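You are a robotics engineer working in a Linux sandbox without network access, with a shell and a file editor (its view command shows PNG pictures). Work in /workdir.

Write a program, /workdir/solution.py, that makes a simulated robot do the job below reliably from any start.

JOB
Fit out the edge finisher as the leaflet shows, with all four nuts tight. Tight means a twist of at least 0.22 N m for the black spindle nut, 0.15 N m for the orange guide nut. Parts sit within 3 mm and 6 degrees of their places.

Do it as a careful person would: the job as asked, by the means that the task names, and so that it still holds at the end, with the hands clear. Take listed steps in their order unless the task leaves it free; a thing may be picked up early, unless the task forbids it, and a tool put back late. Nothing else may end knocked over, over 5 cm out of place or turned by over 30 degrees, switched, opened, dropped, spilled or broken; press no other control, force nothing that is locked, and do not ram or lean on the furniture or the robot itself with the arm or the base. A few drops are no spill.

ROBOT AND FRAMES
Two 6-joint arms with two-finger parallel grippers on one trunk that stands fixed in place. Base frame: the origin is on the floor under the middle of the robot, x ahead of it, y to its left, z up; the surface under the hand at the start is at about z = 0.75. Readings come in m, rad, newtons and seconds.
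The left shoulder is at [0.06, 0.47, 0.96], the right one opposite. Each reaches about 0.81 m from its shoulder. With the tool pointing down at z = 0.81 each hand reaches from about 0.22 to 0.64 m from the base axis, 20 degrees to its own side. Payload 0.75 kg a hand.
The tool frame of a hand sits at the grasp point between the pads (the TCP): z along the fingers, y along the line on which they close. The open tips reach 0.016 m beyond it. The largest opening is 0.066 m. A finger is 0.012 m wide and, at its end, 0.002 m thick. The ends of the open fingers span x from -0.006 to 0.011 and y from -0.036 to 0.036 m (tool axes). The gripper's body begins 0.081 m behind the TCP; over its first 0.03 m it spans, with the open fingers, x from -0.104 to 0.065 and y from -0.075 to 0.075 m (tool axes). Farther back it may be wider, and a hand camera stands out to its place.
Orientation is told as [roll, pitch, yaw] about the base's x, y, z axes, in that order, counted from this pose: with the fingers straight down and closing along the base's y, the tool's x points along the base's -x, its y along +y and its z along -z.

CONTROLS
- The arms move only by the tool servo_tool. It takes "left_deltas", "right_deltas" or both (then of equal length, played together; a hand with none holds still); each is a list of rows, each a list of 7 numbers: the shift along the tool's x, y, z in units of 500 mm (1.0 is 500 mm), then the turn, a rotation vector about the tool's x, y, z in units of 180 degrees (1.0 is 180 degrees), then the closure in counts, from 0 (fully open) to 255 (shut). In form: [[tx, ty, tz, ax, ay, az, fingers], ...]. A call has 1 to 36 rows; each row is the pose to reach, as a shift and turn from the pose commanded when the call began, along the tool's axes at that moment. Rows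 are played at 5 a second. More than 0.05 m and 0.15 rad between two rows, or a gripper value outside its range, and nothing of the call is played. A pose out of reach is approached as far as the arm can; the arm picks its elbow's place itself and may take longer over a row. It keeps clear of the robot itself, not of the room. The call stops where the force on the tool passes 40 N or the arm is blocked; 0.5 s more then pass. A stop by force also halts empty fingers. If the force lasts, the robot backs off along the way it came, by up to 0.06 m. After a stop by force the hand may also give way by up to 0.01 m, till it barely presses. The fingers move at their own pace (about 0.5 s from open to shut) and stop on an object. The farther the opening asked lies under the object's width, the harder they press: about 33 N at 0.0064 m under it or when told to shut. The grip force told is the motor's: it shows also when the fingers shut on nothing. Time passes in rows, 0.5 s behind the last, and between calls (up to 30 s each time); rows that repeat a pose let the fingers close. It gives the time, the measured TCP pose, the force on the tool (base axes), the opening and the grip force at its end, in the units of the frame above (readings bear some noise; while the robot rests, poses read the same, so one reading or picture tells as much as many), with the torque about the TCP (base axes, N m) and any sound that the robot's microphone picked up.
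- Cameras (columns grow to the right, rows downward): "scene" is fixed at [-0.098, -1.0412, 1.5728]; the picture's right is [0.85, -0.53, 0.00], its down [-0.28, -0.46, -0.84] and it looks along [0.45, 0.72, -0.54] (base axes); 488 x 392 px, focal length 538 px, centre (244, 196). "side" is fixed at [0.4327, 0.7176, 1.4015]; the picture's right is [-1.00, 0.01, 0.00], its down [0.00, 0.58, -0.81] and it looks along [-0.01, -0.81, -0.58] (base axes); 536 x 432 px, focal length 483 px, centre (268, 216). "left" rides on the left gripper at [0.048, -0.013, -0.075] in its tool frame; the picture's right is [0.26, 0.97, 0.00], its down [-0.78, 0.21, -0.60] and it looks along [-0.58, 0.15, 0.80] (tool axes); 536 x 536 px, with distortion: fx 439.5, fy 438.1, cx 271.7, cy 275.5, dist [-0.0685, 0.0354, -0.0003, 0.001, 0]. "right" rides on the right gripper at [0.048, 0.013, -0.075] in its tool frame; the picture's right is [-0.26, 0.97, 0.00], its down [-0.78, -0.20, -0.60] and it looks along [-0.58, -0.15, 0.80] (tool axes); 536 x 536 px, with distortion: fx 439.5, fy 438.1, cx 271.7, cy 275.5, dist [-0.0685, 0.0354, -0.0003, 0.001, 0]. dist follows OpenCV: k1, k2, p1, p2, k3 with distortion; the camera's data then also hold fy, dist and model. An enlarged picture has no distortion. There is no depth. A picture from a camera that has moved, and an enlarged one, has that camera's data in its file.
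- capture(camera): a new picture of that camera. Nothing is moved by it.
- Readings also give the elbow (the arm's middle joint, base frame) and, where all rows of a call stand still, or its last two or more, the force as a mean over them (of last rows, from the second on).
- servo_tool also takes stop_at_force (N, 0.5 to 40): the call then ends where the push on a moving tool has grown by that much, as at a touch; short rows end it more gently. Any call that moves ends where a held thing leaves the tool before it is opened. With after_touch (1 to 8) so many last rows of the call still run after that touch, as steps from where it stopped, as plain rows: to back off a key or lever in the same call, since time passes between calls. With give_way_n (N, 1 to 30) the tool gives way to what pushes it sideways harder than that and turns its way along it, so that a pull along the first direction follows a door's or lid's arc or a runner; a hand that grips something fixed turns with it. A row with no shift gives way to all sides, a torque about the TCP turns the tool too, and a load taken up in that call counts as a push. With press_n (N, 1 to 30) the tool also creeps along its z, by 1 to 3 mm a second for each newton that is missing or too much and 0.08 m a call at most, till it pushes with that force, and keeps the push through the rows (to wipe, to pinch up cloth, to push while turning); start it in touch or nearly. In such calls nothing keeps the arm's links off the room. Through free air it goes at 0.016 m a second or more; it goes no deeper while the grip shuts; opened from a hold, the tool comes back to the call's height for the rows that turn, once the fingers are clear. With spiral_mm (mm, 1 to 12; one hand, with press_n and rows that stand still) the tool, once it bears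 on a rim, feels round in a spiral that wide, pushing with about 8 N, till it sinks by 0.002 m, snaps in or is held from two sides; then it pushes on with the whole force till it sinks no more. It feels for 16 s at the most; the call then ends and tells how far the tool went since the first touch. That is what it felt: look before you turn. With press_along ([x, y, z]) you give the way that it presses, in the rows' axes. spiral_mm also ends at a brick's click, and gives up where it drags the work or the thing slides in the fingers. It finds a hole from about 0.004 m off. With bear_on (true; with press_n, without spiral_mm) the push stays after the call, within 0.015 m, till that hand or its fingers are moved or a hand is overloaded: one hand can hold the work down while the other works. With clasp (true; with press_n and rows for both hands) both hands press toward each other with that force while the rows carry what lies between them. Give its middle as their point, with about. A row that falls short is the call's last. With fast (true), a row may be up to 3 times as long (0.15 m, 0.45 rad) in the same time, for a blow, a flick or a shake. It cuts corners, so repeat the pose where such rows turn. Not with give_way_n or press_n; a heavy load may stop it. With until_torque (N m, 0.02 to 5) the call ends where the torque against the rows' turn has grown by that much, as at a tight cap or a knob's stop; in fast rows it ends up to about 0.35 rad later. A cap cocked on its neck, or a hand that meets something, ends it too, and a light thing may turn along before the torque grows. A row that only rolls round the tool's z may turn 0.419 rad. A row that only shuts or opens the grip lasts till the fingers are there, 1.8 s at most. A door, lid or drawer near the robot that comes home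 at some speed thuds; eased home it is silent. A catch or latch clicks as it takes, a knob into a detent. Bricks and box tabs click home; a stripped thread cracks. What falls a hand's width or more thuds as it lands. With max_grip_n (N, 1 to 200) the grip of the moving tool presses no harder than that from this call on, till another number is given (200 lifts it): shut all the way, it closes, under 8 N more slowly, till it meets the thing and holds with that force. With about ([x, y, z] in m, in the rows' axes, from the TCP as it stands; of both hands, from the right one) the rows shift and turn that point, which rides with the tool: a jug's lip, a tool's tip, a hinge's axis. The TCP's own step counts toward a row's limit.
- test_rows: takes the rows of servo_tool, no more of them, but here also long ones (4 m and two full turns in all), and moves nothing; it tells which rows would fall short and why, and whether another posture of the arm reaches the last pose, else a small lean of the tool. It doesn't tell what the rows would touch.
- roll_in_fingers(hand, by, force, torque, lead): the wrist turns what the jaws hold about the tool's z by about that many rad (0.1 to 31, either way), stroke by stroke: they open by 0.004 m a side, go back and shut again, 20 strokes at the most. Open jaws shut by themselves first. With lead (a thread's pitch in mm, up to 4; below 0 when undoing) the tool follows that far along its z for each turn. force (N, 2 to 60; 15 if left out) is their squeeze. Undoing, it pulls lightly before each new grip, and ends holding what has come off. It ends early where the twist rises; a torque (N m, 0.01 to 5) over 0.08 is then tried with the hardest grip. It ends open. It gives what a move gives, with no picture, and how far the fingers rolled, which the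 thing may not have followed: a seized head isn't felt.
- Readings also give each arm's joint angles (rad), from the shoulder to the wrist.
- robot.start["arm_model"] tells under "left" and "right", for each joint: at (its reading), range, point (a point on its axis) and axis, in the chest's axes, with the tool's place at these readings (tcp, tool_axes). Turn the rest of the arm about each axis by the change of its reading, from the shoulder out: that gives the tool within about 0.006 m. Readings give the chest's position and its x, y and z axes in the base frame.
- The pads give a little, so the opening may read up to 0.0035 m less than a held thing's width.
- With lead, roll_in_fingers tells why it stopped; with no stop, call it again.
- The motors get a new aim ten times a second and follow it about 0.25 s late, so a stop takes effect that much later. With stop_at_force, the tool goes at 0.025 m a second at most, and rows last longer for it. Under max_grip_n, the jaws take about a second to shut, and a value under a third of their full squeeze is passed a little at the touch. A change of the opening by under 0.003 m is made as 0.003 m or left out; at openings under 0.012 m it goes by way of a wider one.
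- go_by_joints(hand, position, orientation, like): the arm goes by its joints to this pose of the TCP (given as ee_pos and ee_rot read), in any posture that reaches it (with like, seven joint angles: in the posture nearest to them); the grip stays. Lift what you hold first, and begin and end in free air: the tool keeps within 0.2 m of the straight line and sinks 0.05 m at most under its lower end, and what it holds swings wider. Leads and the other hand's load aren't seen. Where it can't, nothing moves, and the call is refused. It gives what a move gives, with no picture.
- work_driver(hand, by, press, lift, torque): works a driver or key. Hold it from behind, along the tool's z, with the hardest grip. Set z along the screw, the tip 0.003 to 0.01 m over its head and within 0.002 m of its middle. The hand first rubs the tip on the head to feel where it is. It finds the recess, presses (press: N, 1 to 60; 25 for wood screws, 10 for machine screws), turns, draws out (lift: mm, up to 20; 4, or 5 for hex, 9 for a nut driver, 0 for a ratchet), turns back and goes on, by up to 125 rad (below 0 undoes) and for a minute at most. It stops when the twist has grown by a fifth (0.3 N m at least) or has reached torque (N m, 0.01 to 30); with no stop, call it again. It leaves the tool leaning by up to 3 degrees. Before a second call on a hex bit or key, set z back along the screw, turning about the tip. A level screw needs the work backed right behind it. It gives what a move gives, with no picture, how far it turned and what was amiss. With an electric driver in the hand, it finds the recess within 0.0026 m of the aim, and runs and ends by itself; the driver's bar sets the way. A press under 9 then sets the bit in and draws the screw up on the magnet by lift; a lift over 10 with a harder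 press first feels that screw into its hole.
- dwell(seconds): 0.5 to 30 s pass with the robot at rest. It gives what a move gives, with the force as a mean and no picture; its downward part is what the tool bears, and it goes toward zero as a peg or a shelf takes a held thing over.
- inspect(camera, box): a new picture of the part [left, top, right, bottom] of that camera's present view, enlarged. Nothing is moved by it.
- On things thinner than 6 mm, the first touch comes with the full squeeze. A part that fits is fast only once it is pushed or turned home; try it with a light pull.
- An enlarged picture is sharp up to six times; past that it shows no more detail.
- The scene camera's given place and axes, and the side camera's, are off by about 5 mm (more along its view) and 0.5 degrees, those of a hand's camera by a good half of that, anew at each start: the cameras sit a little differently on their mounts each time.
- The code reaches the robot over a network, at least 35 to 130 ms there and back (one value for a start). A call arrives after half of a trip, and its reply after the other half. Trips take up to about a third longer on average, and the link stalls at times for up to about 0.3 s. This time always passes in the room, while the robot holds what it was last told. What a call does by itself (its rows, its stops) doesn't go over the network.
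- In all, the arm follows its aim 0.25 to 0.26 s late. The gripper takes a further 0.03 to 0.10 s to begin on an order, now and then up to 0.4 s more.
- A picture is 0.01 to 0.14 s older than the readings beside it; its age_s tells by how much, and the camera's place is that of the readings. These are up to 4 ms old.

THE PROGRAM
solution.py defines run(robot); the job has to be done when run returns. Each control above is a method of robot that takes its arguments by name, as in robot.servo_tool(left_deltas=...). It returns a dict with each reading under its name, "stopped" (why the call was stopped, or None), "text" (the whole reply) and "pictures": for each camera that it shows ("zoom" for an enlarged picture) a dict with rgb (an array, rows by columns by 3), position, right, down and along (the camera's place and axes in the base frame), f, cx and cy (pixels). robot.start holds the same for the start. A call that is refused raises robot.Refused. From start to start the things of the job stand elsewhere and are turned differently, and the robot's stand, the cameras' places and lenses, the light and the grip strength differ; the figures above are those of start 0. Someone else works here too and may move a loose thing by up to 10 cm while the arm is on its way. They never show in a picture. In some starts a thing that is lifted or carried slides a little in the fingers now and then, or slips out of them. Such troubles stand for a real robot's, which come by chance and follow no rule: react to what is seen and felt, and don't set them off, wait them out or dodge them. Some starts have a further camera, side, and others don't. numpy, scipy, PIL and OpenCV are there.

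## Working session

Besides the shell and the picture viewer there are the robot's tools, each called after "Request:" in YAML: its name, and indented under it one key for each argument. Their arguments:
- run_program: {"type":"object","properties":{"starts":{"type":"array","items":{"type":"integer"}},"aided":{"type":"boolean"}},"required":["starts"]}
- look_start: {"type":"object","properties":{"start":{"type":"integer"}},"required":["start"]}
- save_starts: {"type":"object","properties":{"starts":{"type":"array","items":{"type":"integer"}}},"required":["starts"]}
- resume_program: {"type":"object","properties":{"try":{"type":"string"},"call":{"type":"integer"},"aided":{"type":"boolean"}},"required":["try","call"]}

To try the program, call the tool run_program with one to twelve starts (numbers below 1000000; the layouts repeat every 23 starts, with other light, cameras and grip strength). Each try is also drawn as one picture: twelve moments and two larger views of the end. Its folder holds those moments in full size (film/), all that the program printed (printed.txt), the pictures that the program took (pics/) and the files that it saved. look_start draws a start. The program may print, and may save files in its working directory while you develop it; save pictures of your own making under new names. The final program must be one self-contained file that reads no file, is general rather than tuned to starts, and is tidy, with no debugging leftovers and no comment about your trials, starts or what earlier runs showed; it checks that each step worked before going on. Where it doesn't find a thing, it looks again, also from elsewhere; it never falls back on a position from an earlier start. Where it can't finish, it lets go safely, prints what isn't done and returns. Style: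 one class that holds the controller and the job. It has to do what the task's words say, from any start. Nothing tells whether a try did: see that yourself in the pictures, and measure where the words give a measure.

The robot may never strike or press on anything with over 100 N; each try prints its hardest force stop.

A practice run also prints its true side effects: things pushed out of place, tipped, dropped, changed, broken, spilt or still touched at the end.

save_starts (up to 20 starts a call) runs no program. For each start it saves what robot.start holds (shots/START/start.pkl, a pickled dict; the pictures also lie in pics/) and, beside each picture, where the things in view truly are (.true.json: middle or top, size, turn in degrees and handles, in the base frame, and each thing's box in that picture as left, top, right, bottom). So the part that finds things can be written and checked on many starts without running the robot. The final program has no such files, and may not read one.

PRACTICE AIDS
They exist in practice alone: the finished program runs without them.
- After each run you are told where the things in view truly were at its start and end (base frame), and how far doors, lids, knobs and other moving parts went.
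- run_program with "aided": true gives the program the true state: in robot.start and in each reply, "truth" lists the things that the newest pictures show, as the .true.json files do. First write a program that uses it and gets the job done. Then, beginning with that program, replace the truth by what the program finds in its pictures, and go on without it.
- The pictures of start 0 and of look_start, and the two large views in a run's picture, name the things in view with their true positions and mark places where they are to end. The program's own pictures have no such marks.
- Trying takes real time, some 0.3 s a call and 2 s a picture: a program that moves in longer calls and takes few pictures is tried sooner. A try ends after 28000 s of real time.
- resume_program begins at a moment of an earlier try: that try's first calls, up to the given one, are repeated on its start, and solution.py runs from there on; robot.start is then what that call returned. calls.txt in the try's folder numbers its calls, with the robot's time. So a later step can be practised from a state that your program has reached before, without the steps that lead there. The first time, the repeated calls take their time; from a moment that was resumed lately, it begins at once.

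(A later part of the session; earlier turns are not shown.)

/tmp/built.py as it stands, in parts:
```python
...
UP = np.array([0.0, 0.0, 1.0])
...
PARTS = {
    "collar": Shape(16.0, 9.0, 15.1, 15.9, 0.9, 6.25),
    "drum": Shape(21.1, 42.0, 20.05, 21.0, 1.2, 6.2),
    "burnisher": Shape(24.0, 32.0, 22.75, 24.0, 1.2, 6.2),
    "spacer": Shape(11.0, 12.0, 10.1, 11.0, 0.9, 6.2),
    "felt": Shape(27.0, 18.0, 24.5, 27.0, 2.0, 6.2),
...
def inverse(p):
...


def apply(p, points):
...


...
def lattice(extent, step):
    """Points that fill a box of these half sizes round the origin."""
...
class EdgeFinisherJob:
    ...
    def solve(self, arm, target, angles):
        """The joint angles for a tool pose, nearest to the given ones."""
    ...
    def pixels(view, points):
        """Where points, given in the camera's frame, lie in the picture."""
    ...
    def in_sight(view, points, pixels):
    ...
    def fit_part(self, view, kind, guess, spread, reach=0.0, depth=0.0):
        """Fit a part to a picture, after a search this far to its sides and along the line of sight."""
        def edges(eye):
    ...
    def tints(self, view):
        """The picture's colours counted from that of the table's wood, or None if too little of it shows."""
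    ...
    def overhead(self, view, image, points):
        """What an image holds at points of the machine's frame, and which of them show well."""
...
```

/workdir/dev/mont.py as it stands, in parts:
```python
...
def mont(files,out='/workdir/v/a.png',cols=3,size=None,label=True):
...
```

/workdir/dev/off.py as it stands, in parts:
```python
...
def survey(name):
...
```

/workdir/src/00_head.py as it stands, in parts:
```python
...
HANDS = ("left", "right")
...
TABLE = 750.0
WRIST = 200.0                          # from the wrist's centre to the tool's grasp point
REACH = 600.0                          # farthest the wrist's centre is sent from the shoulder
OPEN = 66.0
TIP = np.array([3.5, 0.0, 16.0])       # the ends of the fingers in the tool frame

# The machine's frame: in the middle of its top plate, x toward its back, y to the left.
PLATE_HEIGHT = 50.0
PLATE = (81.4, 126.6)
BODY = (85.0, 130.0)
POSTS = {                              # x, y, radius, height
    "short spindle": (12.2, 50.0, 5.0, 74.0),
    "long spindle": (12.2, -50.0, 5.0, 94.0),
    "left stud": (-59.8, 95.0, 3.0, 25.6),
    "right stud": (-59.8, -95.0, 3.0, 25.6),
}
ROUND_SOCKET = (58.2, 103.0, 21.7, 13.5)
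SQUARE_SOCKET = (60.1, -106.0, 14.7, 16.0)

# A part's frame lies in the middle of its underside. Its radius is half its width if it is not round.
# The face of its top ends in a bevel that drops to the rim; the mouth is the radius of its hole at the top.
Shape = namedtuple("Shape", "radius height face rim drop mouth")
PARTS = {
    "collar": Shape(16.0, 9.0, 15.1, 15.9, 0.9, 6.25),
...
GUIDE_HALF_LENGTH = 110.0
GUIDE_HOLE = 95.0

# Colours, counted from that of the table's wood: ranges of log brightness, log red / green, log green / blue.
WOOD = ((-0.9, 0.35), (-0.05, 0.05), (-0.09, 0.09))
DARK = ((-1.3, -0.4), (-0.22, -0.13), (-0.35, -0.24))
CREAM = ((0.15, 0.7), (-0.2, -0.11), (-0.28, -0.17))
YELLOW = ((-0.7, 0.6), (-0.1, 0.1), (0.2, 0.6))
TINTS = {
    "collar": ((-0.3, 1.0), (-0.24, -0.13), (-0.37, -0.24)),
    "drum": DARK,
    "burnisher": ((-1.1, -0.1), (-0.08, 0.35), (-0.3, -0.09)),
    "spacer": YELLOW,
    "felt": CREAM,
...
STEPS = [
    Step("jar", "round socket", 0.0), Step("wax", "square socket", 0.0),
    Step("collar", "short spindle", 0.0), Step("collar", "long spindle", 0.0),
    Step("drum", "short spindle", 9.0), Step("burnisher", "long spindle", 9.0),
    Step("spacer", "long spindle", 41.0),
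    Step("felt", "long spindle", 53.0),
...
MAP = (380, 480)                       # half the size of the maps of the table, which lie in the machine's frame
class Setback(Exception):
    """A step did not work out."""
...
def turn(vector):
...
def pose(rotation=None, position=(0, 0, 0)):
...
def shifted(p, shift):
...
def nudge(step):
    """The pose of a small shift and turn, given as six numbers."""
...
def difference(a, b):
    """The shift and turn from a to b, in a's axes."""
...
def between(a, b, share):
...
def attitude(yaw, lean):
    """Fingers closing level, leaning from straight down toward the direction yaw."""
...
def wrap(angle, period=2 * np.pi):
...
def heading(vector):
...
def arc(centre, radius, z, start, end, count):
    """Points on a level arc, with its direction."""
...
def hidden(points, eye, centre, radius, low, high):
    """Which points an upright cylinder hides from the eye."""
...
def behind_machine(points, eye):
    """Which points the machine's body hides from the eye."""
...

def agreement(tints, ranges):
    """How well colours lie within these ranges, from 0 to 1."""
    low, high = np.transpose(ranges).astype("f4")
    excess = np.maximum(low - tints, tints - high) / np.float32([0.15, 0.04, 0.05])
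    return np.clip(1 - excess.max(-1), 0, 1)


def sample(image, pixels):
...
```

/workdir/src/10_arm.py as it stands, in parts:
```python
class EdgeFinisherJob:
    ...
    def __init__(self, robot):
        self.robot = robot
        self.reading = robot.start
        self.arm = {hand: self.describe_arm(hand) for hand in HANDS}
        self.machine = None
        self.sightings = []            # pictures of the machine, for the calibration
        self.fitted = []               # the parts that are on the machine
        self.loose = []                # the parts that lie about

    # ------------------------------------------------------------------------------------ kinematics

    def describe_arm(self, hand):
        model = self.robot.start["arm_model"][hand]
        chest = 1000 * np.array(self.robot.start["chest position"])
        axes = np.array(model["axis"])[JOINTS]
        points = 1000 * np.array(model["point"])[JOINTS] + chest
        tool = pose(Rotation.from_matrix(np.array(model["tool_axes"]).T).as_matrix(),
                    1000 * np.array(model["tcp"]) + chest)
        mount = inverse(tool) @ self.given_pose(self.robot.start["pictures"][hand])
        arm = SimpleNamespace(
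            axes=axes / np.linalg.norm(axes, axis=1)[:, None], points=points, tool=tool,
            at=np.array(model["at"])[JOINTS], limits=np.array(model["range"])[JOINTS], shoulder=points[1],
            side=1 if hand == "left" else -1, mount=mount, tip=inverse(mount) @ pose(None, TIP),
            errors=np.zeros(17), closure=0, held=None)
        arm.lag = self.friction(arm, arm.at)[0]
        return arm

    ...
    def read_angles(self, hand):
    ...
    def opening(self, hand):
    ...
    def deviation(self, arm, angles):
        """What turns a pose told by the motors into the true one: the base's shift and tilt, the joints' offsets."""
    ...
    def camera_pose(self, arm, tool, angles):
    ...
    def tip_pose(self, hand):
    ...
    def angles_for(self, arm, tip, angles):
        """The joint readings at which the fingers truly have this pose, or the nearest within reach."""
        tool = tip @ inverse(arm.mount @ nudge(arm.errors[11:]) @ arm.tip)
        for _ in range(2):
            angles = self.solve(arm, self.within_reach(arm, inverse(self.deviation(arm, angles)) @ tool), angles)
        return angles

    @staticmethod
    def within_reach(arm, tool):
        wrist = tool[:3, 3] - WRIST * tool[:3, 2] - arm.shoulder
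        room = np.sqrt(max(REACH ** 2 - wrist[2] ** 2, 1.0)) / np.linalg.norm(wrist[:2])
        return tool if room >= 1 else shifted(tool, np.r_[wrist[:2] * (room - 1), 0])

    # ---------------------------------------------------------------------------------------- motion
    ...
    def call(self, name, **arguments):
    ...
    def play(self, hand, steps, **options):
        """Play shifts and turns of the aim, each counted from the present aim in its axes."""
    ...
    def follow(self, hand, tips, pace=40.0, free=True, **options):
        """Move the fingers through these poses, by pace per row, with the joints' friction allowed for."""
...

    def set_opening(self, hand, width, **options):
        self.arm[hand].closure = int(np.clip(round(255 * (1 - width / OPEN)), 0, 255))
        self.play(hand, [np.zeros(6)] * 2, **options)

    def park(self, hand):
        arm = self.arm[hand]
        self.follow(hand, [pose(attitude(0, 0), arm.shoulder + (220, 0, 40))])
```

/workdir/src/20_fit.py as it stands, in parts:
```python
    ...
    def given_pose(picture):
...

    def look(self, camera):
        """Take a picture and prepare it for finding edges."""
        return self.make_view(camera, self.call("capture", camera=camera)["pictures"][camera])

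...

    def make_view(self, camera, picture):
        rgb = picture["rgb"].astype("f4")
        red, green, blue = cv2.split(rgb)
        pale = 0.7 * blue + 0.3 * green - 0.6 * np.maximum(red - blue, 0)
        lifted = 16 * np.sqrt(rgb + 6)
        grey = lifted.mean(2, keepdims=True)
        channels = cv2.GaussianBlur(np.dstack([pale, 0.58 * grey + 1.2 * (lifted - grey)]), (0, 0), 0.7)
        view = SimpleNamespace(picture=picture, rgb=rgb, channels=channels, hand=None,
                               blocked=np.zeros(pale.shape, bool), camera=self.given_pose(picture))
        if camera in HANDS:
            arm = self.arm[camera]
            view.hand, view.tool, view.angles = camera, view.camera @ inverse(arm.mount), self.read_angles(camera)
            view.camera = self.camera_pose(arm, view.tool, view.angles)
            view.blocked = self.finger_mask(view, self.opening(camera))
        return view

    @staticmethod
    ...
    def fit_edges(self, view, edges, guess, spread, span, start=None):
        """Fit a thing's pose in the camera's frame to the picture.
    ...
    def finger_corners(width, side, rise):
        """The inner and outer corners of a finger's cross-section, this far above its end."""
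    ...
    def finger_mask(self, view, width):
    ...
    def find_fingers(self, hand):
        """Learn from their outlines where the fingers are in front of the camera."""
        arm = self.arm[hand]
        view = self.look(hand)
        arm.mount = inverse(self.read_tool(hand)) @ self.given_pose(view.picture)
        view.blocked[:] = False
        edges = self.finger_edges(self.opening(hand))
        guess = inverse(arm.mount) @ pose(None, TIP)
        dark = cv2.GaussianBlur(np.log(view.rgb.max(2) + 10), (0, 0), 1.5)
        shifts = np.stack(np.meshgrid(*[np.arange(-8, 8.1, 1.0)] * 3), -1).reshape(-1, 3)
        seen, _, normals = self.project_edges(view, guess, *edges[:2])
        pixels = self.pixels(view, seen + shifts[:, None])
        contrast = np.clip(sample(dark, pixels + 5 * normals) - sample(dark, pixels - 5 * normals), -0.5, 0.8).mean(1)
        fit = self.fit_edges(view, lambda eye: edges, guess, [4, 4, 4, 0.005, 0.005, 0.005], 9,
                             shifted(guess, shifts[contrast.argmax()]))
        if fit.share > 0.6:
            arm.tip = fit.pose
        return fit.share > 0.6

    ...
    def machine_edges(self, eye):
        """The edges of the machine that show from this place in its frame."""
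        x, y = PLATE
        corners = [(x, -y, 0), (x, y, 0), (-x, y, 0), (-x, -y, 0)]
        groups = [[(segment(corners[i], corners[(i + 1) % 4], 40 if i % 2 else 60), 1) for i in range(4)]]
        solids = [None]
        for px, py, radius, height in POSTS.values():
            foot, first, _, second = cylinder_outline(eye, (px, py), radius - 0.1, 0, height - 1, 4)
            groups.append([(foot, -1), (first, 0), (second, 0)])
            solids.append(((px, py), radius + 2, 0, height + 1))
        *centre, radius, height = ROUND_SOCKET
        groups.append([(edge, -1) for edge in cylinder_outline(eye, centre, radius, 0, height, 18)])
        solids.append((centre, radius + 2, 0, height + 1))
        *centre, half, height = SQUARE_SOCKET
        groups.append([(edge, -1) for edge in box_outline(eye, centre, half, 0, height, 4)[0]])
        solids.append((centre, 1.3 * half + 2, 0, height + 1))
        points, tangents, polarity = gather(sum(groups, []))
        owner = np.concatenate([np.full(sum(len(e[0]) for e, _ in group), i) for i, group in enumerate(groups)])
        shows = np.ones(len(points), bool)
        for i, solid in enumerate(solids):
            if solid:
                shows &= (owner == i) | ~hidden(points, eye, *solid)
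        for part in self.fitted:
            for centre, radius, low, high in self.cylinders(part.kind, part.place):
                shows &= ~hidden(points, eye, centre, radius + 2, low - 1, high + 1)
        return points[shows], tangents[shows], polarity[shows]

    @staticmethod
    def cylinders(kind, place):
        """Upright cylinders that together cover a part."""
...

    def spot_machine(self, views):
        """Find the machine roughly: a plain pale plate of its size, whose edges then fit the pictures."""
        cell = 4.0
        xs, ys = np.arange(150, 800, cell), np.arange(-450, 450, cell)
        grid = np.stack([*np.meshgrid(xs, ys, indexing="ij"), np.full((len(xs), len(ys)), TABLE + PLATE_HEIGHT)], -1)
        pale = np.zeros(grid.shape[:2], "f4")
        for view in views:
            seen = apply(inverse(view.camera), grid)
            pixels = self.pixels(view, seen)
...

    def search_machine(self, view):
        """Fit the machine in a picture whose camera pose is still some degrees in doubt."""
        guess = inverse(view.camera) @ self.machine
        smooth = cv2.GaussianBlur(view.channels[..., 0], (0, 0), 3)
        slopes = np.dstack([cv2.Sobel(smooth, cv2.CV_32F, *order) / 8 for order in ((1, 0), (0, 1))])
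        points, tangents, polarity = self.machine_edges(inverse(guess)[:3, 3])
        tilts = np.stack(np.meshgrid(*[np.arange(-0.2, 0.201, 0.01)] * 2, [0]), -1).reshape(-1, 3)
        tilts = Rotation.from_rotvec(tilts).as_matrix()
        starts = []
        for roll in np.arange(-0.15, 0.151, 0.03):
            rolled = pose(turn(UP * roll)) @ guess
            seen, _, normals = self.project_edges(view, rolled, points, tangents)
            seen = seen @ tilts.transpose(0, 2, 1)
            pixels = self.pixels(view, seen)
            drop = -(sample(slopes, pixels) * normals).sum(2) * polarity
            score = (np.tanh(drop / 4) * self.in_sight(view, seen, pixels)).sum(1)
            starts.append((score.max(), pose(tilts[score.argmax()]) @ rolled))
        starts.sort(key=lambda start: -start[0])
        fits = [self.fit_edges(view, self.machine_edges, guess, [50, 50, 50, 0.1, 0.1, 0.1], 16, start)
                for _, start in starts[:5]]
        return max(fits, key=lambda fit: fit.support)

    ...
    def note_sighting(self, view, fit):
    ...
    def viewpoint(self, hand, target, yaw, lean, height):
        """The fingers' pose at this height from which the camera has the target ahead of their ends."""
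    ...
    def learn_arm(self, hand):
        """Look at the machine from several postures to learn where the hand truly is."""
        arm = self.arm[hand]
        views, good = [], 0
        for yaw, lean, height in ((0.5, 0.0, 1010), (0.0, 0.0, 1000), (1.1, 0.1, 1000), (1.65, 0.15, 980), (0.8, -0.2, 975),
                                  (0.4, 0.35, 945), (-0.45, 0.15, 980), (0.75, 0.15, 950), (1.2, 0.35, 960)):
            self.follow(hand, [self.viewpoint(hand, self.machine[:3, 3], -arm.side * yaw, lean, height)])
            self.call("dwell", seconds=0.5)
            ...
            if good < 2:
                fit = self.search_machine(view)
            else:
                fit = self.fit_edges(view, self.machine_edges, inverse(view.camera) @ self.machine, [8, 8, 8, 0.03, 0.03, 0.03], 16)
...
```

```bash
cd /workdir && cat > dev/d4.py <<'E'
exec(open('/workdir/dev/off.py').read())
import os
B=[];ims=[]
for name in sys.argv[1:]:
    j,vs,_=survey(name);T=pickle.load(open(f'/workdir/runs/{name}/true.pkl','rb'));dz=[]
    for kind,p in T:
        if kind not in('collar','black nut','orange nut','spacer'): continue
        A=np.zeros((3,3));b=np.zeros(3);n=0;h=PARTS[kind].height
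        for v in vs:
            g=inverse(v.camera)@p;s=apply(g,[UP*h])
            if not j.in_sight(v,s,j.pixels(v,s))[0] or g[2,3]>480: continue
            f=j.fit_part(v,kind,g,[3,3,.05,.001,.001,.001],3)
            if f.share<.7: continue
            c=apply(v.camera@f.pose,UP*h);d=c-v.camera[:3,3];d/=np.linalg.norm(d);Q=np.eye(3)-np.outer(d,d);A+=Q;b+=Q@c;n+=1
        if n>=5 and np.linalg.eigvalsh(A)[0]>.35: dz.append(np.linalg.solve(A,b)[2]-h-(j.machine[2,3]-50))
    for v in vs:
        t=j.tints(v)
        if t is None: continue
        c,ok=j.overhead(v,t,(lattice((100,10,0),10)+(0,-372,-50))[None])
        if ok.sum()>20: B.append(np.median(c[ok],0))
    print(name,np.round(dz,1),np.round(np.mean(dz),2))
    # front wall and back strip
    for v in vs:
        g=np.stack(np.meshgrid(np.arange(-115,-75,.25),np.arange(-140,-50,.25),[-22.],indexing='ij'),-1)[:,:,0]
        e=(inverse(j.machine)@v.camera)[:3,3];c,ok=j.overhead(v,v.rgb,g)
        if ok[:100].mean()>.95 and len(ims)<8 and name.endswith(('4','5')): ims.append(c.astype('u1'));print(len(ims)-1,e)
print(np.percentile(B,[0,10,50,90,100],axis=0).T)
mont(ims,cols=4)
E
python3 dev/d4.py 026_start{0,2,4,5,9,11}
```

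```text
026_start0 [-2.5 -1.5 -2.1] -2.01
026_start2 [-2.4 -2.9 -2.3 -2.7 -2.9 -2.7] -2.64
026_start4 [-2.3 -1.6] -1.97
0 [-132.93   40.68  301.05]
1 [-22.11 175.49 265.1 ]
2 [-211.57   51.51  216.98]
3 [-136.02   81.5   233.44]
4 [-157.05   -1.73  291.43]
5 [-105.39  -83.5   271.3 ]
6 [-168.72   45.87  266.74]
7 [-162.92 -116.96  337.16]
026_start5 [-2.1 -3.6 -3.1 -2.1 -3. ] -2.79
026_start9 [-2.  -2.6 -2.6 -1.7 -2.6 -2.3 -2.4] -2.32
026_start11 [-2.4 -2.5 -1.3 -1.9 -1.6 -2.6 -2.3 -2.5] -2.15
[[-0.1  -0.08 -0.04  0.01  0.01]
 [-0.22 -0.21 -0.2  -0.2  -0.19]
 [-0.32 -0.32 -0.31 -0.3  -0.3 ]]
```

View /workdir/v/a.png

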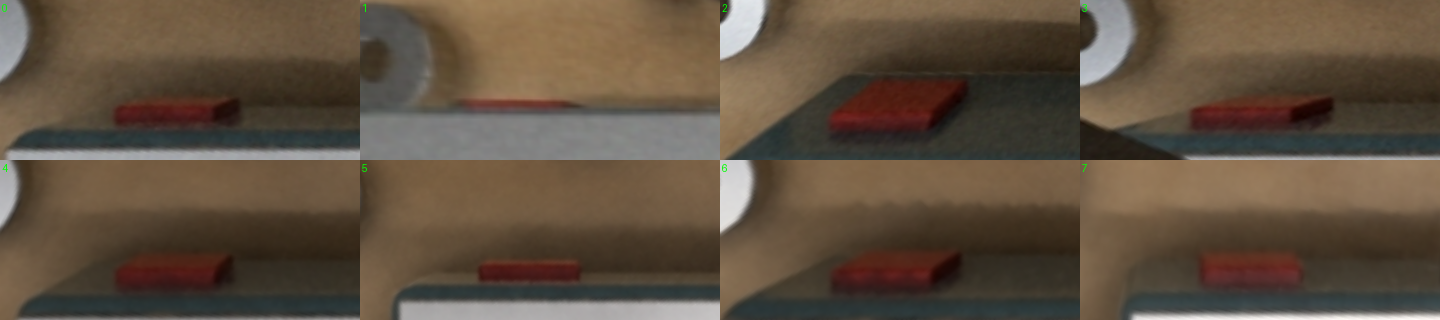

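```bash
cd /workdir && python3 - <<'E'
s=open('src/00_head.py').read()
s=s.replace("PLATE_HEIGHT = 50.0","PLATE_HEIGHT = 52.0")
s=s.replace('''OPEN = 66.0
''','''TRUNK = 143.0                          # a hand stays ahead of this x
LOOKOUT_HEIGHT = 1035.0
OPEN = 66.0
''')
s=s.replace('''SQUARE_SOCKET = (60.1, -106.0, 14.7, 16.0)
''','''SQUARE_SOCKET = (60.1, -106.0, 14.7, 16.0)
SITES = {**POSTS, "round socket": ROUND_SOCKET, "square socket": SQUARE_SOCKET, "studs": (-59.8, 0.0, 3.0, 25.6)}
SWITCH = (-89.0, -98.0, 7.0, 17.0, -12.0)      # x, y, half sizes and top of the room that the fingers leave it
PITCH = {"black nut": 1.5, "orange nut": 1.0}
TWIST = {"black nut": 0.46, "orange nut": 0.32}    # about twice what counts as tight, in N m
''')
s=s.replace('''GUIDE_HOLE = 95.0
''','''GUIDE_HOLE = 95.0
GRIPS = {                              # how far above a part's underside the fingers may end, the best first
    "collar": (2.5,), "drum": (17.0, 26.0, 34.0), "burnisher": (13.0, 24.0), "spacer": (3.5,), "felt": (6.0, 10.0),
    "black nut": (5.0, 9.0), "orange nut": (5.0, 9.0), "jar": (21.0, 32.0), "wax": (29.0, 43.0), "guide": (3.5,),
}
''')
s=s.replace('''DARK = (''','''BENCH = ((-0.5, 0.15), (-0.24, -0.19), (-0.36, -0.3))
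DARK = (''',1)
s=s.replace('''def agreement(''','''def disc(radius):
    return cv2.getStructuringElement(cv2.MORPH_ELLIPSE, (2 * radius + 1, 2 * radius + 1))


def agreement(''')
open('src/00_head.py','w').write(s)

s=open('src/10_arm.py').read()
s=s.replace('''        self.loose = []                # the parts that lie about
''','''        self.loose = []                # the parts that lie about
        self.clutter = np.full(np.multiply(MAP, 2) + 1, -PLATE_HEIGHT, "f4")     # the height of other things
''')
s=s.replace('''        tool = tip @ inverse(arm.mount @ nudge(arm.errors[11:]) @ arm.tip)
        for _ in range(2):
            angles = self.solve(arm, self.within_reach(arm, inverse(self.deviation(arm, angles)) @ tool), angles)
        return angles

    @staticmethod
    def within_reach(arm, tool):
        wrist = tool[:3, 3] - WRIST * tool[:3, 2] - arm.shoulder
        room = np.sqrt(max(REACH ** 2 - wrist[2] ** 2, 1.0)) / np.linalg.norm(wrist[:2])
        return tool if room >= 1 else shifted(tool, np.r_[wrist[:2] * (room - 1), 0])
''','''        tool = self.within_reach(arm, tip) @ self.tool_in_tip(arm)
        for _ in range(2):
            angles = self.solve(arm, inverse(self.deviation(arm, angles)) @ tool, angles)
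        return angles

    @staticmethod
    def tool_in_tip(arm):
        return inverse(arm.mount @ nudge(arm.errors[11:]) @ arm.tip)

    def stretch(self, arm, tips):
        """From the shoulder to the wrist's centre, for one or many poses of the fingers."""
        wrist = self.tool_in_tip(arm) @ (0, 0, -WRIST, 1)
        return (tips @ wrist)[..., :3] - arm.shoulder - arm.errors[:3]

    @staticmethod
    def room_to_trunk(tips):
        hull = np.array([(x, y, z, 1) for x in (-108, 62) for y in (-75, 75) for z in (-97, -235)])
        return (tips[..., 0, :] @ hull.T).min(-1) - TRUNK

    def within_reach(self, arm, tip):
        """The nearest pose of the fingers at this height that the arm can take."""
        wrist = self.stretch(arm, tip)
        room = np.sqrt(max(REACH ** 2 - wrist[2] ** 2, 1.0)) / np.linalg.norm(wrist[:2])
        tip = shifted(tip, np.r_[wrist[:2] * min(room - 1, 0), 0])
        return shifted(tip, (max(-self.room_to_trunk(tip), 0), 0, 0))
''')
s=s.replace('''    def set_opening(self, hand, width, **options):
        self.arm[hand].closure = int(np.clip(round(255 * (1 - width / OPEN)), 0, 255))
        self.play(hand, [np.zeros(6)] * 2, **options)

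    def park(self, hand):
        arm = self.arm[hand]
        self.follow(hand, [pose(attitude(0, 0), arm.shoulder + (220, 0, 40))])
''','''    def ask_opening(self, hand, width):
        """The fingers go to this opening during the next move."""
        self.arm[hand].closure = int(np.clip(round(255 * (1 - width / OPEN)), 0, 255))

    def set_opening(self, hand, width, **options):
        self.ask_opening(hand, width)
        self.play(hand, [np.zeros(6)] * 2, **options)
''')
s=s.replace("errors=np.zeros(17), closure=0, held=None)","errors=np.zeros(17), closure=0, held=None, parked=False)")
s=s.replace('''        arm = self.arm[hand]
        before = self.read_angles(hand)
        poses = [self''','''        arm = self.arm[hand]
        arm.parked = False
        before = self.read_angles(hand)
        poses = [self''')
open('src/10_arm.py','w').write(s)

s=open('src/20_fit.py').read()
a=s.index('        view = SimpleNamespace(picture=picture, rgb=rgb');b=s.index('        return view\n',a)
s=s[:a]+'''        arm = self.arm[hand]
        view = SimpleNamespace(picture=picture, rgb=rgb, channels=channels, hand=hand, angles=self.read_angles(hand),
                               tool=self.given_pose(picture) @ inverse(arm.mount))
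        view.camera = self.camera_pose(arm, view.tool, view.angles)
        view.blocked = self.finger_mask(view, self.opening(hand))
'''+s[b:]
s=s.replace("def make_view(self, camera, picture)","def make_view(self, hand, picture)")
s=s.replace('''    def look(self, camera):
        """Take a picture and prepare it for finding edges."""
        return self.make_view(camera, self.call("capture", camera=camera)["pictures"][camera])''','''    def look(self, hand):
        """Take a picture with a hand's camera and prepare it for finding edges."""
        return self.make_view(hand, self.call("capture", camera=hand)["pictures"][hand])''')
s=s.replace('''        for part in self.fitted:
            for centre, radius, low, high in self.cylinders(part.kind, part.place):
                shows &= ~hidden(points, eye, centre, radius + 2, low - 1, high + 1)
        return points[shows], tangents[shows], polarity[shows]
''','''        shows &= ~self.behind_parts(points, eye, self.fitted + self.parts_in_hand())
        return points[shows], tangents[shows], polarity[shows]

    def behind_parts(self, points, eye, parts):
        covered = np.zeros(len(points), bool)
        for part in parts:
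            for centre, radius, low, high in self.cylinders(part.kind, part.place):
                covered |= hidden(points, eye, centre, radius + 2, low - 1, high + 1)
        return covered

    def parts_in_hand(self):
        return [SimpleNamespace(kind=arm.held.kind, place=inverse(self.machine) @ self.tip_pose(hand) @ arm.held.pose)
                for hand, arm in self.arm.items() if arm.held]
''')
a=s.index('    def spot_machine');b=s.index('    def search_machine')
s=s[:a]+'''    def spot_machine(self, view):
        """Places where the picture shows a plain pale plate of the machine's size, the likeliest first."""
        cell = 4.0
        xs, ys = np.arange(150, 800, cell), np.arange(-450, 450, cell)
        grid = np.stack([*np.meshgrid(xs, ys, indexing="ij"), np.full((len(xs), len(ys)), TABLE + PLATE_HEIGHT)], -1)
        seen = apply(inverse(view.camera), grid)
        pixels = self.pixels(view, seen)
        red, green, blue = cv2.split(sample(view.rgb, pixels) + 1)
        lit = self.in_sight(view, seen, pixels) & (green > 60)
        if lit.sum() < 2000:
            return
        wood = np.percentile((blue / red)[lit], 15)
        pale = lit * ((blue / red > 1.38 * wood) & (red / green > 0.85)) - 0.7 * (lit & (blue / red < 1.2 * wood))
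        a, b = np.meshgrid(*[np.arange(-45, 46) * cell] * 2, indexing="ij")
        yaws, scores = np.radians(np.arange(-30, 31, 3)), []
        for yaw in yaws:
            margin = np.maximum(np.abs(a * np.cos(yaw) + b * np.sin(yaw)) - PLATE[0],
                                np.abs(b * np.cos(yaw) - a * np.sin(yaw)) - PLATE[1])
            inside, band = margin < 0, (margin >= 0) & (margin < 24)
            kernel = inside / inside.sum() - band / band.sum()
            scores.append(cv2.filter2D(pale, -1, kernel, borderType=cv2.BORDER_CONSTANT))
        scores = np.where(grid[..., 0] < REACH + 30, scores, -np.inf)
        for _ in range(3):
            k, i, j = np.unravel_index(scores.argmax(), scores.shape)
            scores[:, np.linalg.norm(grid - grid[i, j], axis=2) < 60] = -np.inf
            yield pose(turn(UP * yaws[k]), grid[i, j])

    def find_machine(self):
        """Look down from one place after another until the machine's edges fit a picture."""
        for x, y, yaw in ((360, 130, -0.2), (340, 20, 0.0), (430, 250, -0.9), (430, 60, -1.2)):
            for hand, arm in self.arm.items():
                self.follow(hand, [pose(attitude(arm.side * yaw, -0.3), (x, arm.side * y, LOOKOUT_HEIGHT))])
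                self.find_fingers(hand)
                view = self.look(hand)
                self.park(hand)
                for guess in self.spot_machine(view):
                    fit = self.search_machine(view, guess)
                    if fit.share > 0.7 and fit.support > 130:
                        found = view.camera @ fit.pose
                        self.machine = pose(turn(UP * heading(found[:, 0])), [*found[:2, 3], TABLE + PLATE_HEIGHT])
                        return
        raise Setback("the machine is not to be seen")

'''+s[b:]
s=s.replace("def search_machine(self, view):","def search_machine(self, view, machine):").replace('''still some degrees in doubt."""
        guess = inverse(view.camera) @ self.machine''','''still some degrees in doubt."""
        guess = inverse(view.camera) @ machine''').replace("fit = self.search_machine(view)\n","fit = self.search_machine(view, self.machine)\n")
a=s.index('        views, good = [], 0');b=len(s)
s=s[:a]+'''        fingers_found, good = False, 0
        for yaw, lean, height in ((0.5, 0.0, 1010), (0.0, 0.0, 1000), (1.1, 0.1, 1000), (1.65, 0.15, 980), (0.8, -0.2, 975),
                                  (0.4, 0.35, 945), (-0.45, 0.15, 980), (0.75, 0.15, 950), (1.2, 0.35, 960)):
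            self.follow(hand, [self.viewpoint(hand, self.machine[:3, 3], -arm.side * yaw, lean, height)])
            self.call("dwell", seconds=0.5)
            fingers_found = fingers_found or self.find_fingers(hand)
            view = self.look(hand)
            if good < 2:
                fit = self.search_machine(view, self.machine)
            else:
                fit = self.fit_edges(view, self.machine_edges, inverse(view.camera) @ self.machine, [8, 8, 8, 0.03, 0.03, 0.03], 16)
            if fit.share > 0.6 and fit.support > 70:
                self.note_sighting(view, fit)
                good += 1
        self.park(hand)
        if good < 4 or not fingers_found:
            raise Setback(f"the {hand} hand's camera does not make out the machine and the fingers")
'''
open('src/20_fit.py','w').write(s)
E
cat > src/35_survey.py <<'E'

    # ---------------------------------------------------------------------------------------- survey

    def survey(self):
        """Look over the table, from more and more places, until every part that is still needed is found."""
        views = []
        for swing, lean, drop in ((0.0, -0.3, 0), (0.3, -0.1, 30), (-0.3, 0.1, 50)):
            for hand, arm in self.arm.items():
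                self.ask_opening(hand, OPEN)
                for x, y, yaw, more in ((-90, 270, 0.4, 0), (-90, 270, 0, 0), (-90, 150, 0, 0), (0, 270, -1, 0),
                                        (-170, 270, -1.5, 0), (-170, 70, -1.5, 0), (170, 270, -1.5, 0.3)):
                    target = apply(self.machine, (x, arm.side * y, -PLATE_HEIGHT))
                    self.travel(hand, self.viewpoint(hand, target, arm.side * (yaw + swing), lean + more, LOOKOUT_HEIGHT - drop),
                                exactly=False)
                    views.append(self.look(hand))
            if not self.take_stock(views):
                return

    def overhead(self, view, images, height):
        """Maps, with cells of 2 mm, of what these images hold at a height of the machine's frame; where it shows well."""
        size = (MAP[1] + 1, MAP[0] + 1)
        points = np.dstack([*np.meshgrid(*[np.linspace(-half, half, half // 4 + 1) for half in MAP], indexing="ij"),
                            np.full(np.array(MAP) // 4 + 1, height)])
        relative = inverse(view.camera) @ self.machine
        seen, eye = apply(relative, points), inverse(relative)[:3, 3]
        steep = eye[2] - height > 0.6 * np.linalg.norm(seen, axis=2)
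        coarse = np.dstack([self.pixels(view, seen), steep & ~behind_machine(points, eye)]).astype("f4")
        fine = cv2.warpAffine(coarse, np.float32([[4, 0, 0], [0, 4, 0]]), size)
        clear = cv2.remap((~view.blocked).astype("f4"), fine[..., 0], fine[..., 1], cv2.INTER_LINEAR)
        return [sample(image, fine) for image in images], (clear > 0.99) & (fine[..., 2] > 0.7)

    def tints(self, view):
        """The picture's colours counted from that of the table's wood, or None if too little of it shows."""
        logs = np.log(cv2.GaussianBlur(view.rgb, (0, 0), 0.8) + 8)
        tints = np.dstack([logs.mean(2), logs[..., 0] - logs[..., 1], logs[..., 1] - logs[..., 2]])
        (colours,), shows = self.overhead(view, [tints], -PLATE_HEIGHT)
        near = np.s_[MAP[0] // 2 - 120:MAP[0] // 2 + 75:3, MAP[1] // 2 - 170:MAP[1] // 2 + 170:3]
        colours = colours[near][shows[near]]
        if len(colours) < 200:
            return None
        warmth = colours[:, 1:].sum(1)
        return tints - np.median(colours[np.abs(warmth - np.percentile(warmth, 75)) < 0.15], 0)

    def paint(self, pictures, tint, height):
        """Maps of how many pictures show this colour at a height, and of how many show the place at all."""
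        layers = [self.overhead(view, [agreement(tints, tint)], height) for view, tints in pictures]
        return sum(agrees * shows for (agrees,), shows in layers), sum(shows.astype("f4") for _, shows in layers)

    @staticmethod
    def stencil(kind, yaw):
        """Masks of a part's top and of a band round it."""
        shape = PARTS[kind]
        half = (shape.face + (GUIDE_HALF_LENGTH - shape.radius) * (kind == "guide"), shape.face)
        count = round(half[0] / 2 + 7)
        points = np.abs(lattice((2 * count, 2 * count, 0), 2) @ turn(UP * yaw))[:, :2]
        spot = np.linalg.norm(points, axis=1)
        margin = (points - half).max(1) if kind in ("wax", "guide") else spot - shape.face
        top = (margin < -0.5) & ((spot > shape.mouth + 0.5) | (not shape.mouth) | (kind == "guide"))
        return [mask.reshape(2 * count + 1, -1).astype("f4") for mask in (top, (margin > 3) & (margin < 8))]

    def candidates(self, pictures, kind, ground, count):
        """The places on the table or on the plate where the colours look most like this part's top."""
        agreed, seen = self.paint(pictures, TINTS[kind], ground + PARTS[kind].height)
        agreed, seen = agreed / np.maximum(seen, 1), np.minimum(seen, 1)
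        yaws = np.radians({"guide": np.arange(0, 180, 4), "wax": np.arange(0, 90, 15)}.get(kind, [0]))
        scores = []
        for yaw in yaws:
            inside, around = (cv2.filter2D(agreed, -1, mask) / np.maximum(cv2.filter2D(seen, -1, mask), 0.6 * mask.sum())
                              for mask in self.stencil(kind, yaw))
            scores.append(inside - around)
        cells = lattice(MAP, 2.0).reshape(*seen.shape, 2)
        allowed = (np.abs(cells) < BODY).all(2) == (ground == 0)
        for x, y, radius, _ in SITES.values():
            allowed &= np.linalg.norm(cells - (x, y), axis=2) > radius + 5
        which, scores = np.argmax(scores, 0), np.max(scores, 0) * allowed
        for _ in range(count):
            at = np.unravel_index(scores.argmax(), scores.shape)
            if scores[at] > 0.2:
                yield scores[at], pose(turn(UP * yaws[which[at]]), (*cells[at], ground))
            scores[np.linalg.norm(cells - cells[at], axis=2) < 1.5 * PARTS[kind].radius] = 0

    def showing(self, view, part, camera=None):
        """The share of a part's top that shows to the camera of this view, or would from another place."""
        shape = PARTS[part.kind]
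        spots = [centre for centre, *_ in self.cylinders(part.kind, part.place)]
        rim = np.vstack([arc(spot, 0.9 * shape.face, part.place[2, 3] + shape.height + 1.1, 0, 2 * np.pi, 12)[0] for spot in spots])
        relative = inverse(view.camera if camera is None else camera) @ self.machine
        seen, eye = apply(relative, rim), inverse(relative)[:3, 3]
        others = [other for other in self.fitted + self.loose if other is not part]
        return (self.in_sight(view, seen, self.pixels(view, seen)) & ~behind_machine(rim, eye)
                & ~self.behind_parts(rim, eye, others)).mean()

    def confirm(self, part, views):
        """Fit a part's edges in the pictures that show it best. Corrects its place and tells how well they fit."""
        guesses = [(self.showing(view, part), inverse(view.camera) @ self.machine @ part.place, view) for view in views]
        guesses.sort(key=lambda guess: np.linalg.norm(guess[1][:3, 3]) / 500 - guess[0])
        fits = [(self.fit_part(view, part.kind, guess, self.doubt(part.kind, 4), 5), view)
                for shows, guess, view in guesses[:4] if shows > 0.5]
        fits = sorted(fits, key=lambda pair: -pair[0].share)[:2]
        if not fits:
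            return 0.0
        places = [inverse(self.machine) @ view.camera @ fit.pose for fit, view in fits]
        part.place = pose(turn(UP * heading(places[0][:, 0])), [*np.mean(places, 0)[:2, 3], part.place[2, 3]])
        return np.mean([fit.share for fit, _ in fits])

    @staticmethod
    def doubt(kind, sideways):
        """The spread for fitting a part that stands on level ground."""
        return [sideways, sideways, 0.05, 0.001, 0.001, {"wax": 0.05, "guide": 0.015}.get(kind, 0.0002) * sideways]

    def take_stock(self, views):
        """Find the parts that are not yet fitted and map all else that stands about. Tells what is missing."""
        pictures = [(view, tints) for view in views if (tints := self.tints(view)) is not None]
        missing = [step.kind for step in STEPS[len(self.fitted):]]
        self.loose = []
        for ground in (-PLATE_HEIGHT, 0.0):
            found = []
            for kind in sorted(set(missing)):
                for likeness, place in self.candidates(pictures, kind, ground, missing.count(kind) + 3):
                    part = SimpleNamespace(kind=kind, place=place)
                    share = self.confirm(part, views)
                    part.score = likeness + 2 * share if share > 0.4 else 0
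                    found.append(part)
            for part in sorted(found, key=lambda part: -part.score):
                if part.kind in missing and part.score > 1.45 and all(self.apart(part, other) for other in self.loose):
                    self.loose.append(part)
                    missing.remove(part.kind)
        self.map_clutter(pictures)
        return missing

    def apart(self, part, other):
        return all(np.linalg.norm(a[0] - b[0]) > 0.7 * (a[1] + b[1])
                   for a in self.cylinders(part.kind, part.place) for b in self.cylinders(other.kind, other.place))

    def map_clutter(self, pictures):
        """Whatever is not bare table is taken for a low thing or, at the back, for a sheet that leans backward."""
        wood, _ = self.paint(pictures, WOOD, -PLATE_HEIGHT)
        bench, seen = self.paint(pictures, BENCH, -PLATE_HEIGHT)
        bare = cv2.warpAffine(((wood > 0.7) | (bench > 0.8 * seen)).astype("u1"), np.float32([[2, 0, 0], [0, 2, 0]]),
                              self.clutter.shape[::-1], flags=cv2.INTER_NEAREST)
        bare[self.footprint(pose(), np.add(BODY, 4))] = 1
        for part in self.loose:
            for centre, radius, *_ in self.cylinders(part.kind, part.place):
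                bare[self.footprint(pose(None, (*centre, 0)), radius + 5)] = 1
        _, labels, sizes, _ = cv2.connectedComponentsWithStats(cv2.morphologyEx(bare, cv2.MORPH_CLOSE, disc(4)))
        covered = labels != 1 + sizes[1:, cv2.CC_STAT_AREA].argmax()
        large = cv2.morphologyEx(covered.astype("u1"), cv2.MORPH_OPEN, np.ones((45, 45), "u1"))
        depth = np.zeros(large.shape, "f4")
        for row in range(MAP[0] + 100, len(depth)):
            depth[row] = (depth[row - 1] + 1) * large[row]
        heights = np.maximum(np.where(large, 35, 6 * covered), np.minimum(10 * np.ceil(0.21 * depth), 270))
        self.clutter = (heights - PLATE_HEIGHT).astype("f4")
E
cat > src/40_room.py <<'E'

    # ---------------------------------------------------------------------------- room for the hands

    def footprint(self, place, size):
        """The map's cells under a round thing of this radius, or under a box of these half sizes."""
        cells = lattice([np.linalg.norm(size) + 1] * 2, 1.0) + np.rint(place[:2, 3])
        offsets = (cells - place[:2, 3]) @ place[:2, :2]
        inside = (np.abs(offsets) <= size).all(1) if np.ndim(size) else np.linalg.norm(offsets, axis=1) <= size
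        return self.cells(cells[inside])

    @staticmethod
    def cells(points):
        index = np.clip(np.rint(points[..., :2]) + MAP, 0, np.multiply(MAP, 2)).astype(int)
        return index[..., 0], index[..., 1]

    def relief(self, without=None):
        """A map, with cells of 1 mm, of how high things stand in the machine's frame."""
        things = [(pose(), BODY, 0), (pose(None, (*SWITCH[:2], 0)), SWITCH[2:4], SWITCH[4])]
        things += [(pose(None, (x, y, 0)), (size, size) if site == "square socket" else size, top)
                   for site, (x, y, size, top) in SITES.items() if site != "studs"]
        for part in self.fitted + self.loose:
            if part is not without:
                radius, height = PARTS[part.kind][:2]
                size = {"wax": (radius, radius), "guide": (GUIDE_HALF_LENGTH, radius)}.get(part.kind, radius)
                things.append((part.place, size, part.place[2, 3] + height))
        heights = self.clutter.copy()
        for place, size, top in things:
            cells = self.footprint(place, size)
            heights[cells] = np.maximum(heights[cells], top)
        return heights

    def hand_points(self, hand, width):
        """Points on the fingers and on the underside of the gripper and its camera, in the tip frame."""
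        points = []
        for side in (1, -1):
            for rise in (0, 3, 7, 12, 18, 24, 30, 36, 42, 48, 54, 60, 72, 84):
                corners = self.finger_corners(width, side, min(rise, 60)) + np.multiply((0, 0.38 * side, -1), max(rise - 60, 0))
                points += [corners, (corners + np.roll(corners, 1, 0)) / 2]
        points.append(lattice((84, 72, 0), 12) + (-23, 0, -97))
        points.append(lattice((18, 18, 0), 9) + (44, -13 * self.arm[hand].side, -84))
        return np.vstack(points)

    def clearance(self, relief, tips, points):
        """For each pose of the fingers, how far to the side these points stay from all that is as high as they."""
        relative = inverse(self.machine) @ tips
        spots = points @ relative[:, :3, :3].transpose(0, 2, 1) + relative[:, None, :3, 3]
        caution = np.minimum(-0.08 * points[:, 2], 7)
        rows, columns = self.cells(spots)
        top, left = max(rows.min() - 25, 0), max(columns.min() - 25, 0)
        patch = relief[top:rows.max() + 25, left:columns.max() + 25]
        levels = np.unique(patch)
        room = [cv2.distanceTransform((patch < level).astype("u1"), cv2.DIST_L2, 3) for level in [*levels, np.inf]]
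        above = np.searchsorted(levels, spots[..., 2] - caution)
        return np.minimum(np.array(room)[above, rows - top, columns - left] - caution, 20).min(1)

    def strain(self, hand, tips):
        """How awkward poses of the fingers are for the arm: infinite where it cannot take them."""
        arm = self.arm[hand]
        wrist = self.stretch(arm, tips)
        distance = np.linalg.norm(wrist, axis=-1)
        roll = np.abs(self.roll(hand, tips))
        possible = (distance < REACH - 2) & (distance > 200) & (roll < 2.5) & (self.room_to_trunk(tips) > 1)
        return np.where(possible, (np.maximum(distance - 570, 0) / 16) ** 2 + (roll / 1.7) ** 2, np.inf)

    def roll(self, hand, tips):
        """How far the hand is turned away from the way the arm points."""
        wrist = self.stretch(self.arm[hand], tips)
        return wrap(np.arctan2(-tips[..., 0, 1], tips[..., 1, 1]) - np.arctan2(wrist[..., 1], wrist[..., 0]))

    def travel(self, hand, goal, exactly=True):
        """Go up, across and down to a pose, as high as the things on the way ask for; unless exactly, stay that high."""
        arm = self.arm[hand]
        for other in HANDS:
            if other != hand and not self.arm[other].parked:
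                self.park(other)
        start = self.tip_pose(hand)
        swing = (self.roll(hand, goal) + heading(self.stretch(arm, goal))
                 - self.roll(hand, start) - heading(self.stretch(arm, start)))
        unswung = pose(turn(-UP * swing) @ goal[:3, :3], goal[:3, 3])
        step = difference(start, unswung)
        count = int(max(np.linalg.norm(step[:2] * 0 + (goal - start)[:2, 3]) / 30, (abs(swing) + np.linalg.norm(step[3:])) / 0.11)) + 2
        path = [between(start, unswung, share) for share in np.linspace(0, 1, count)]
        path = [pose(turn(UP * swing * k / (count - 1)) @ tip[:3, :3], tip[:3, 3]) for k, tip in enumerate(path)]

        points = self.hand_points(hand, OPEN)
        if arm.held:
            rims = [arc(centre, radius, 0, 0, 2 * np.pi, 8)[0] for centre, radius, *_ in self.cylinders(arm.held.kind, pose())]
            points = np.vstack([points, apply(arm.held.pose, np.vstack(rims))])
        floor = np.maximum(cv2.dilate(self.relief(), np.ones((37, 37), "u1")), 0) + 14
        heights = []
        for tip in path:
            for _ in range(3):
                spots = apply(inverse(self.machine) @ self.within_reach(arm, tip), points)
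                tip = shifted(tip, UP * max((floor[self.cells(spots)] - spots[:, 2]).max(), 0))
            heights.append(tip[2, 3])
        apart = np.abs(np.subtract.outer(*[np.arange(count)] * 2))
        heights = (np.array(heights) - 20 * np.maximum(apart - 1, 0)).max(1)
        path = [shifted(tip, UP * (height - tip[2, 3])) for tip, height in zip(path, heights)]

        legs = [(path[:1], 20)] if heights[0] > start[2, 3] + 5 else []
        legs += [(path[1:], 40)] + ([([goal], 15)] if exactly and heights[-1] > goal[2, 3] + 1 else [])
        for tips, pace in legs:
            self.move(hand, tips, pace)

    def move(self, hand, tips, pace):
        """A move through free air."""
        stopped = self.follow(hand, tips, pace)
        if stopped:
            raise Setback(f"the {hand} arm was stopped: {stopped}")

    def park(self, hand):
        arm = self.arm[hand]
        home = pose(attitude(0, 0), arm.shoulder + (220, 0, 60))
        if self.tip_pose(hand)[2, 3] > LOOKOUT_HEIGHT - 60 or self.machine is None:
            self.follow(hand, [home])
        else:
            arm.parked = True
            self.travel(hand, home)
        arm.parked = True
E
```

```text
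(no output)
```

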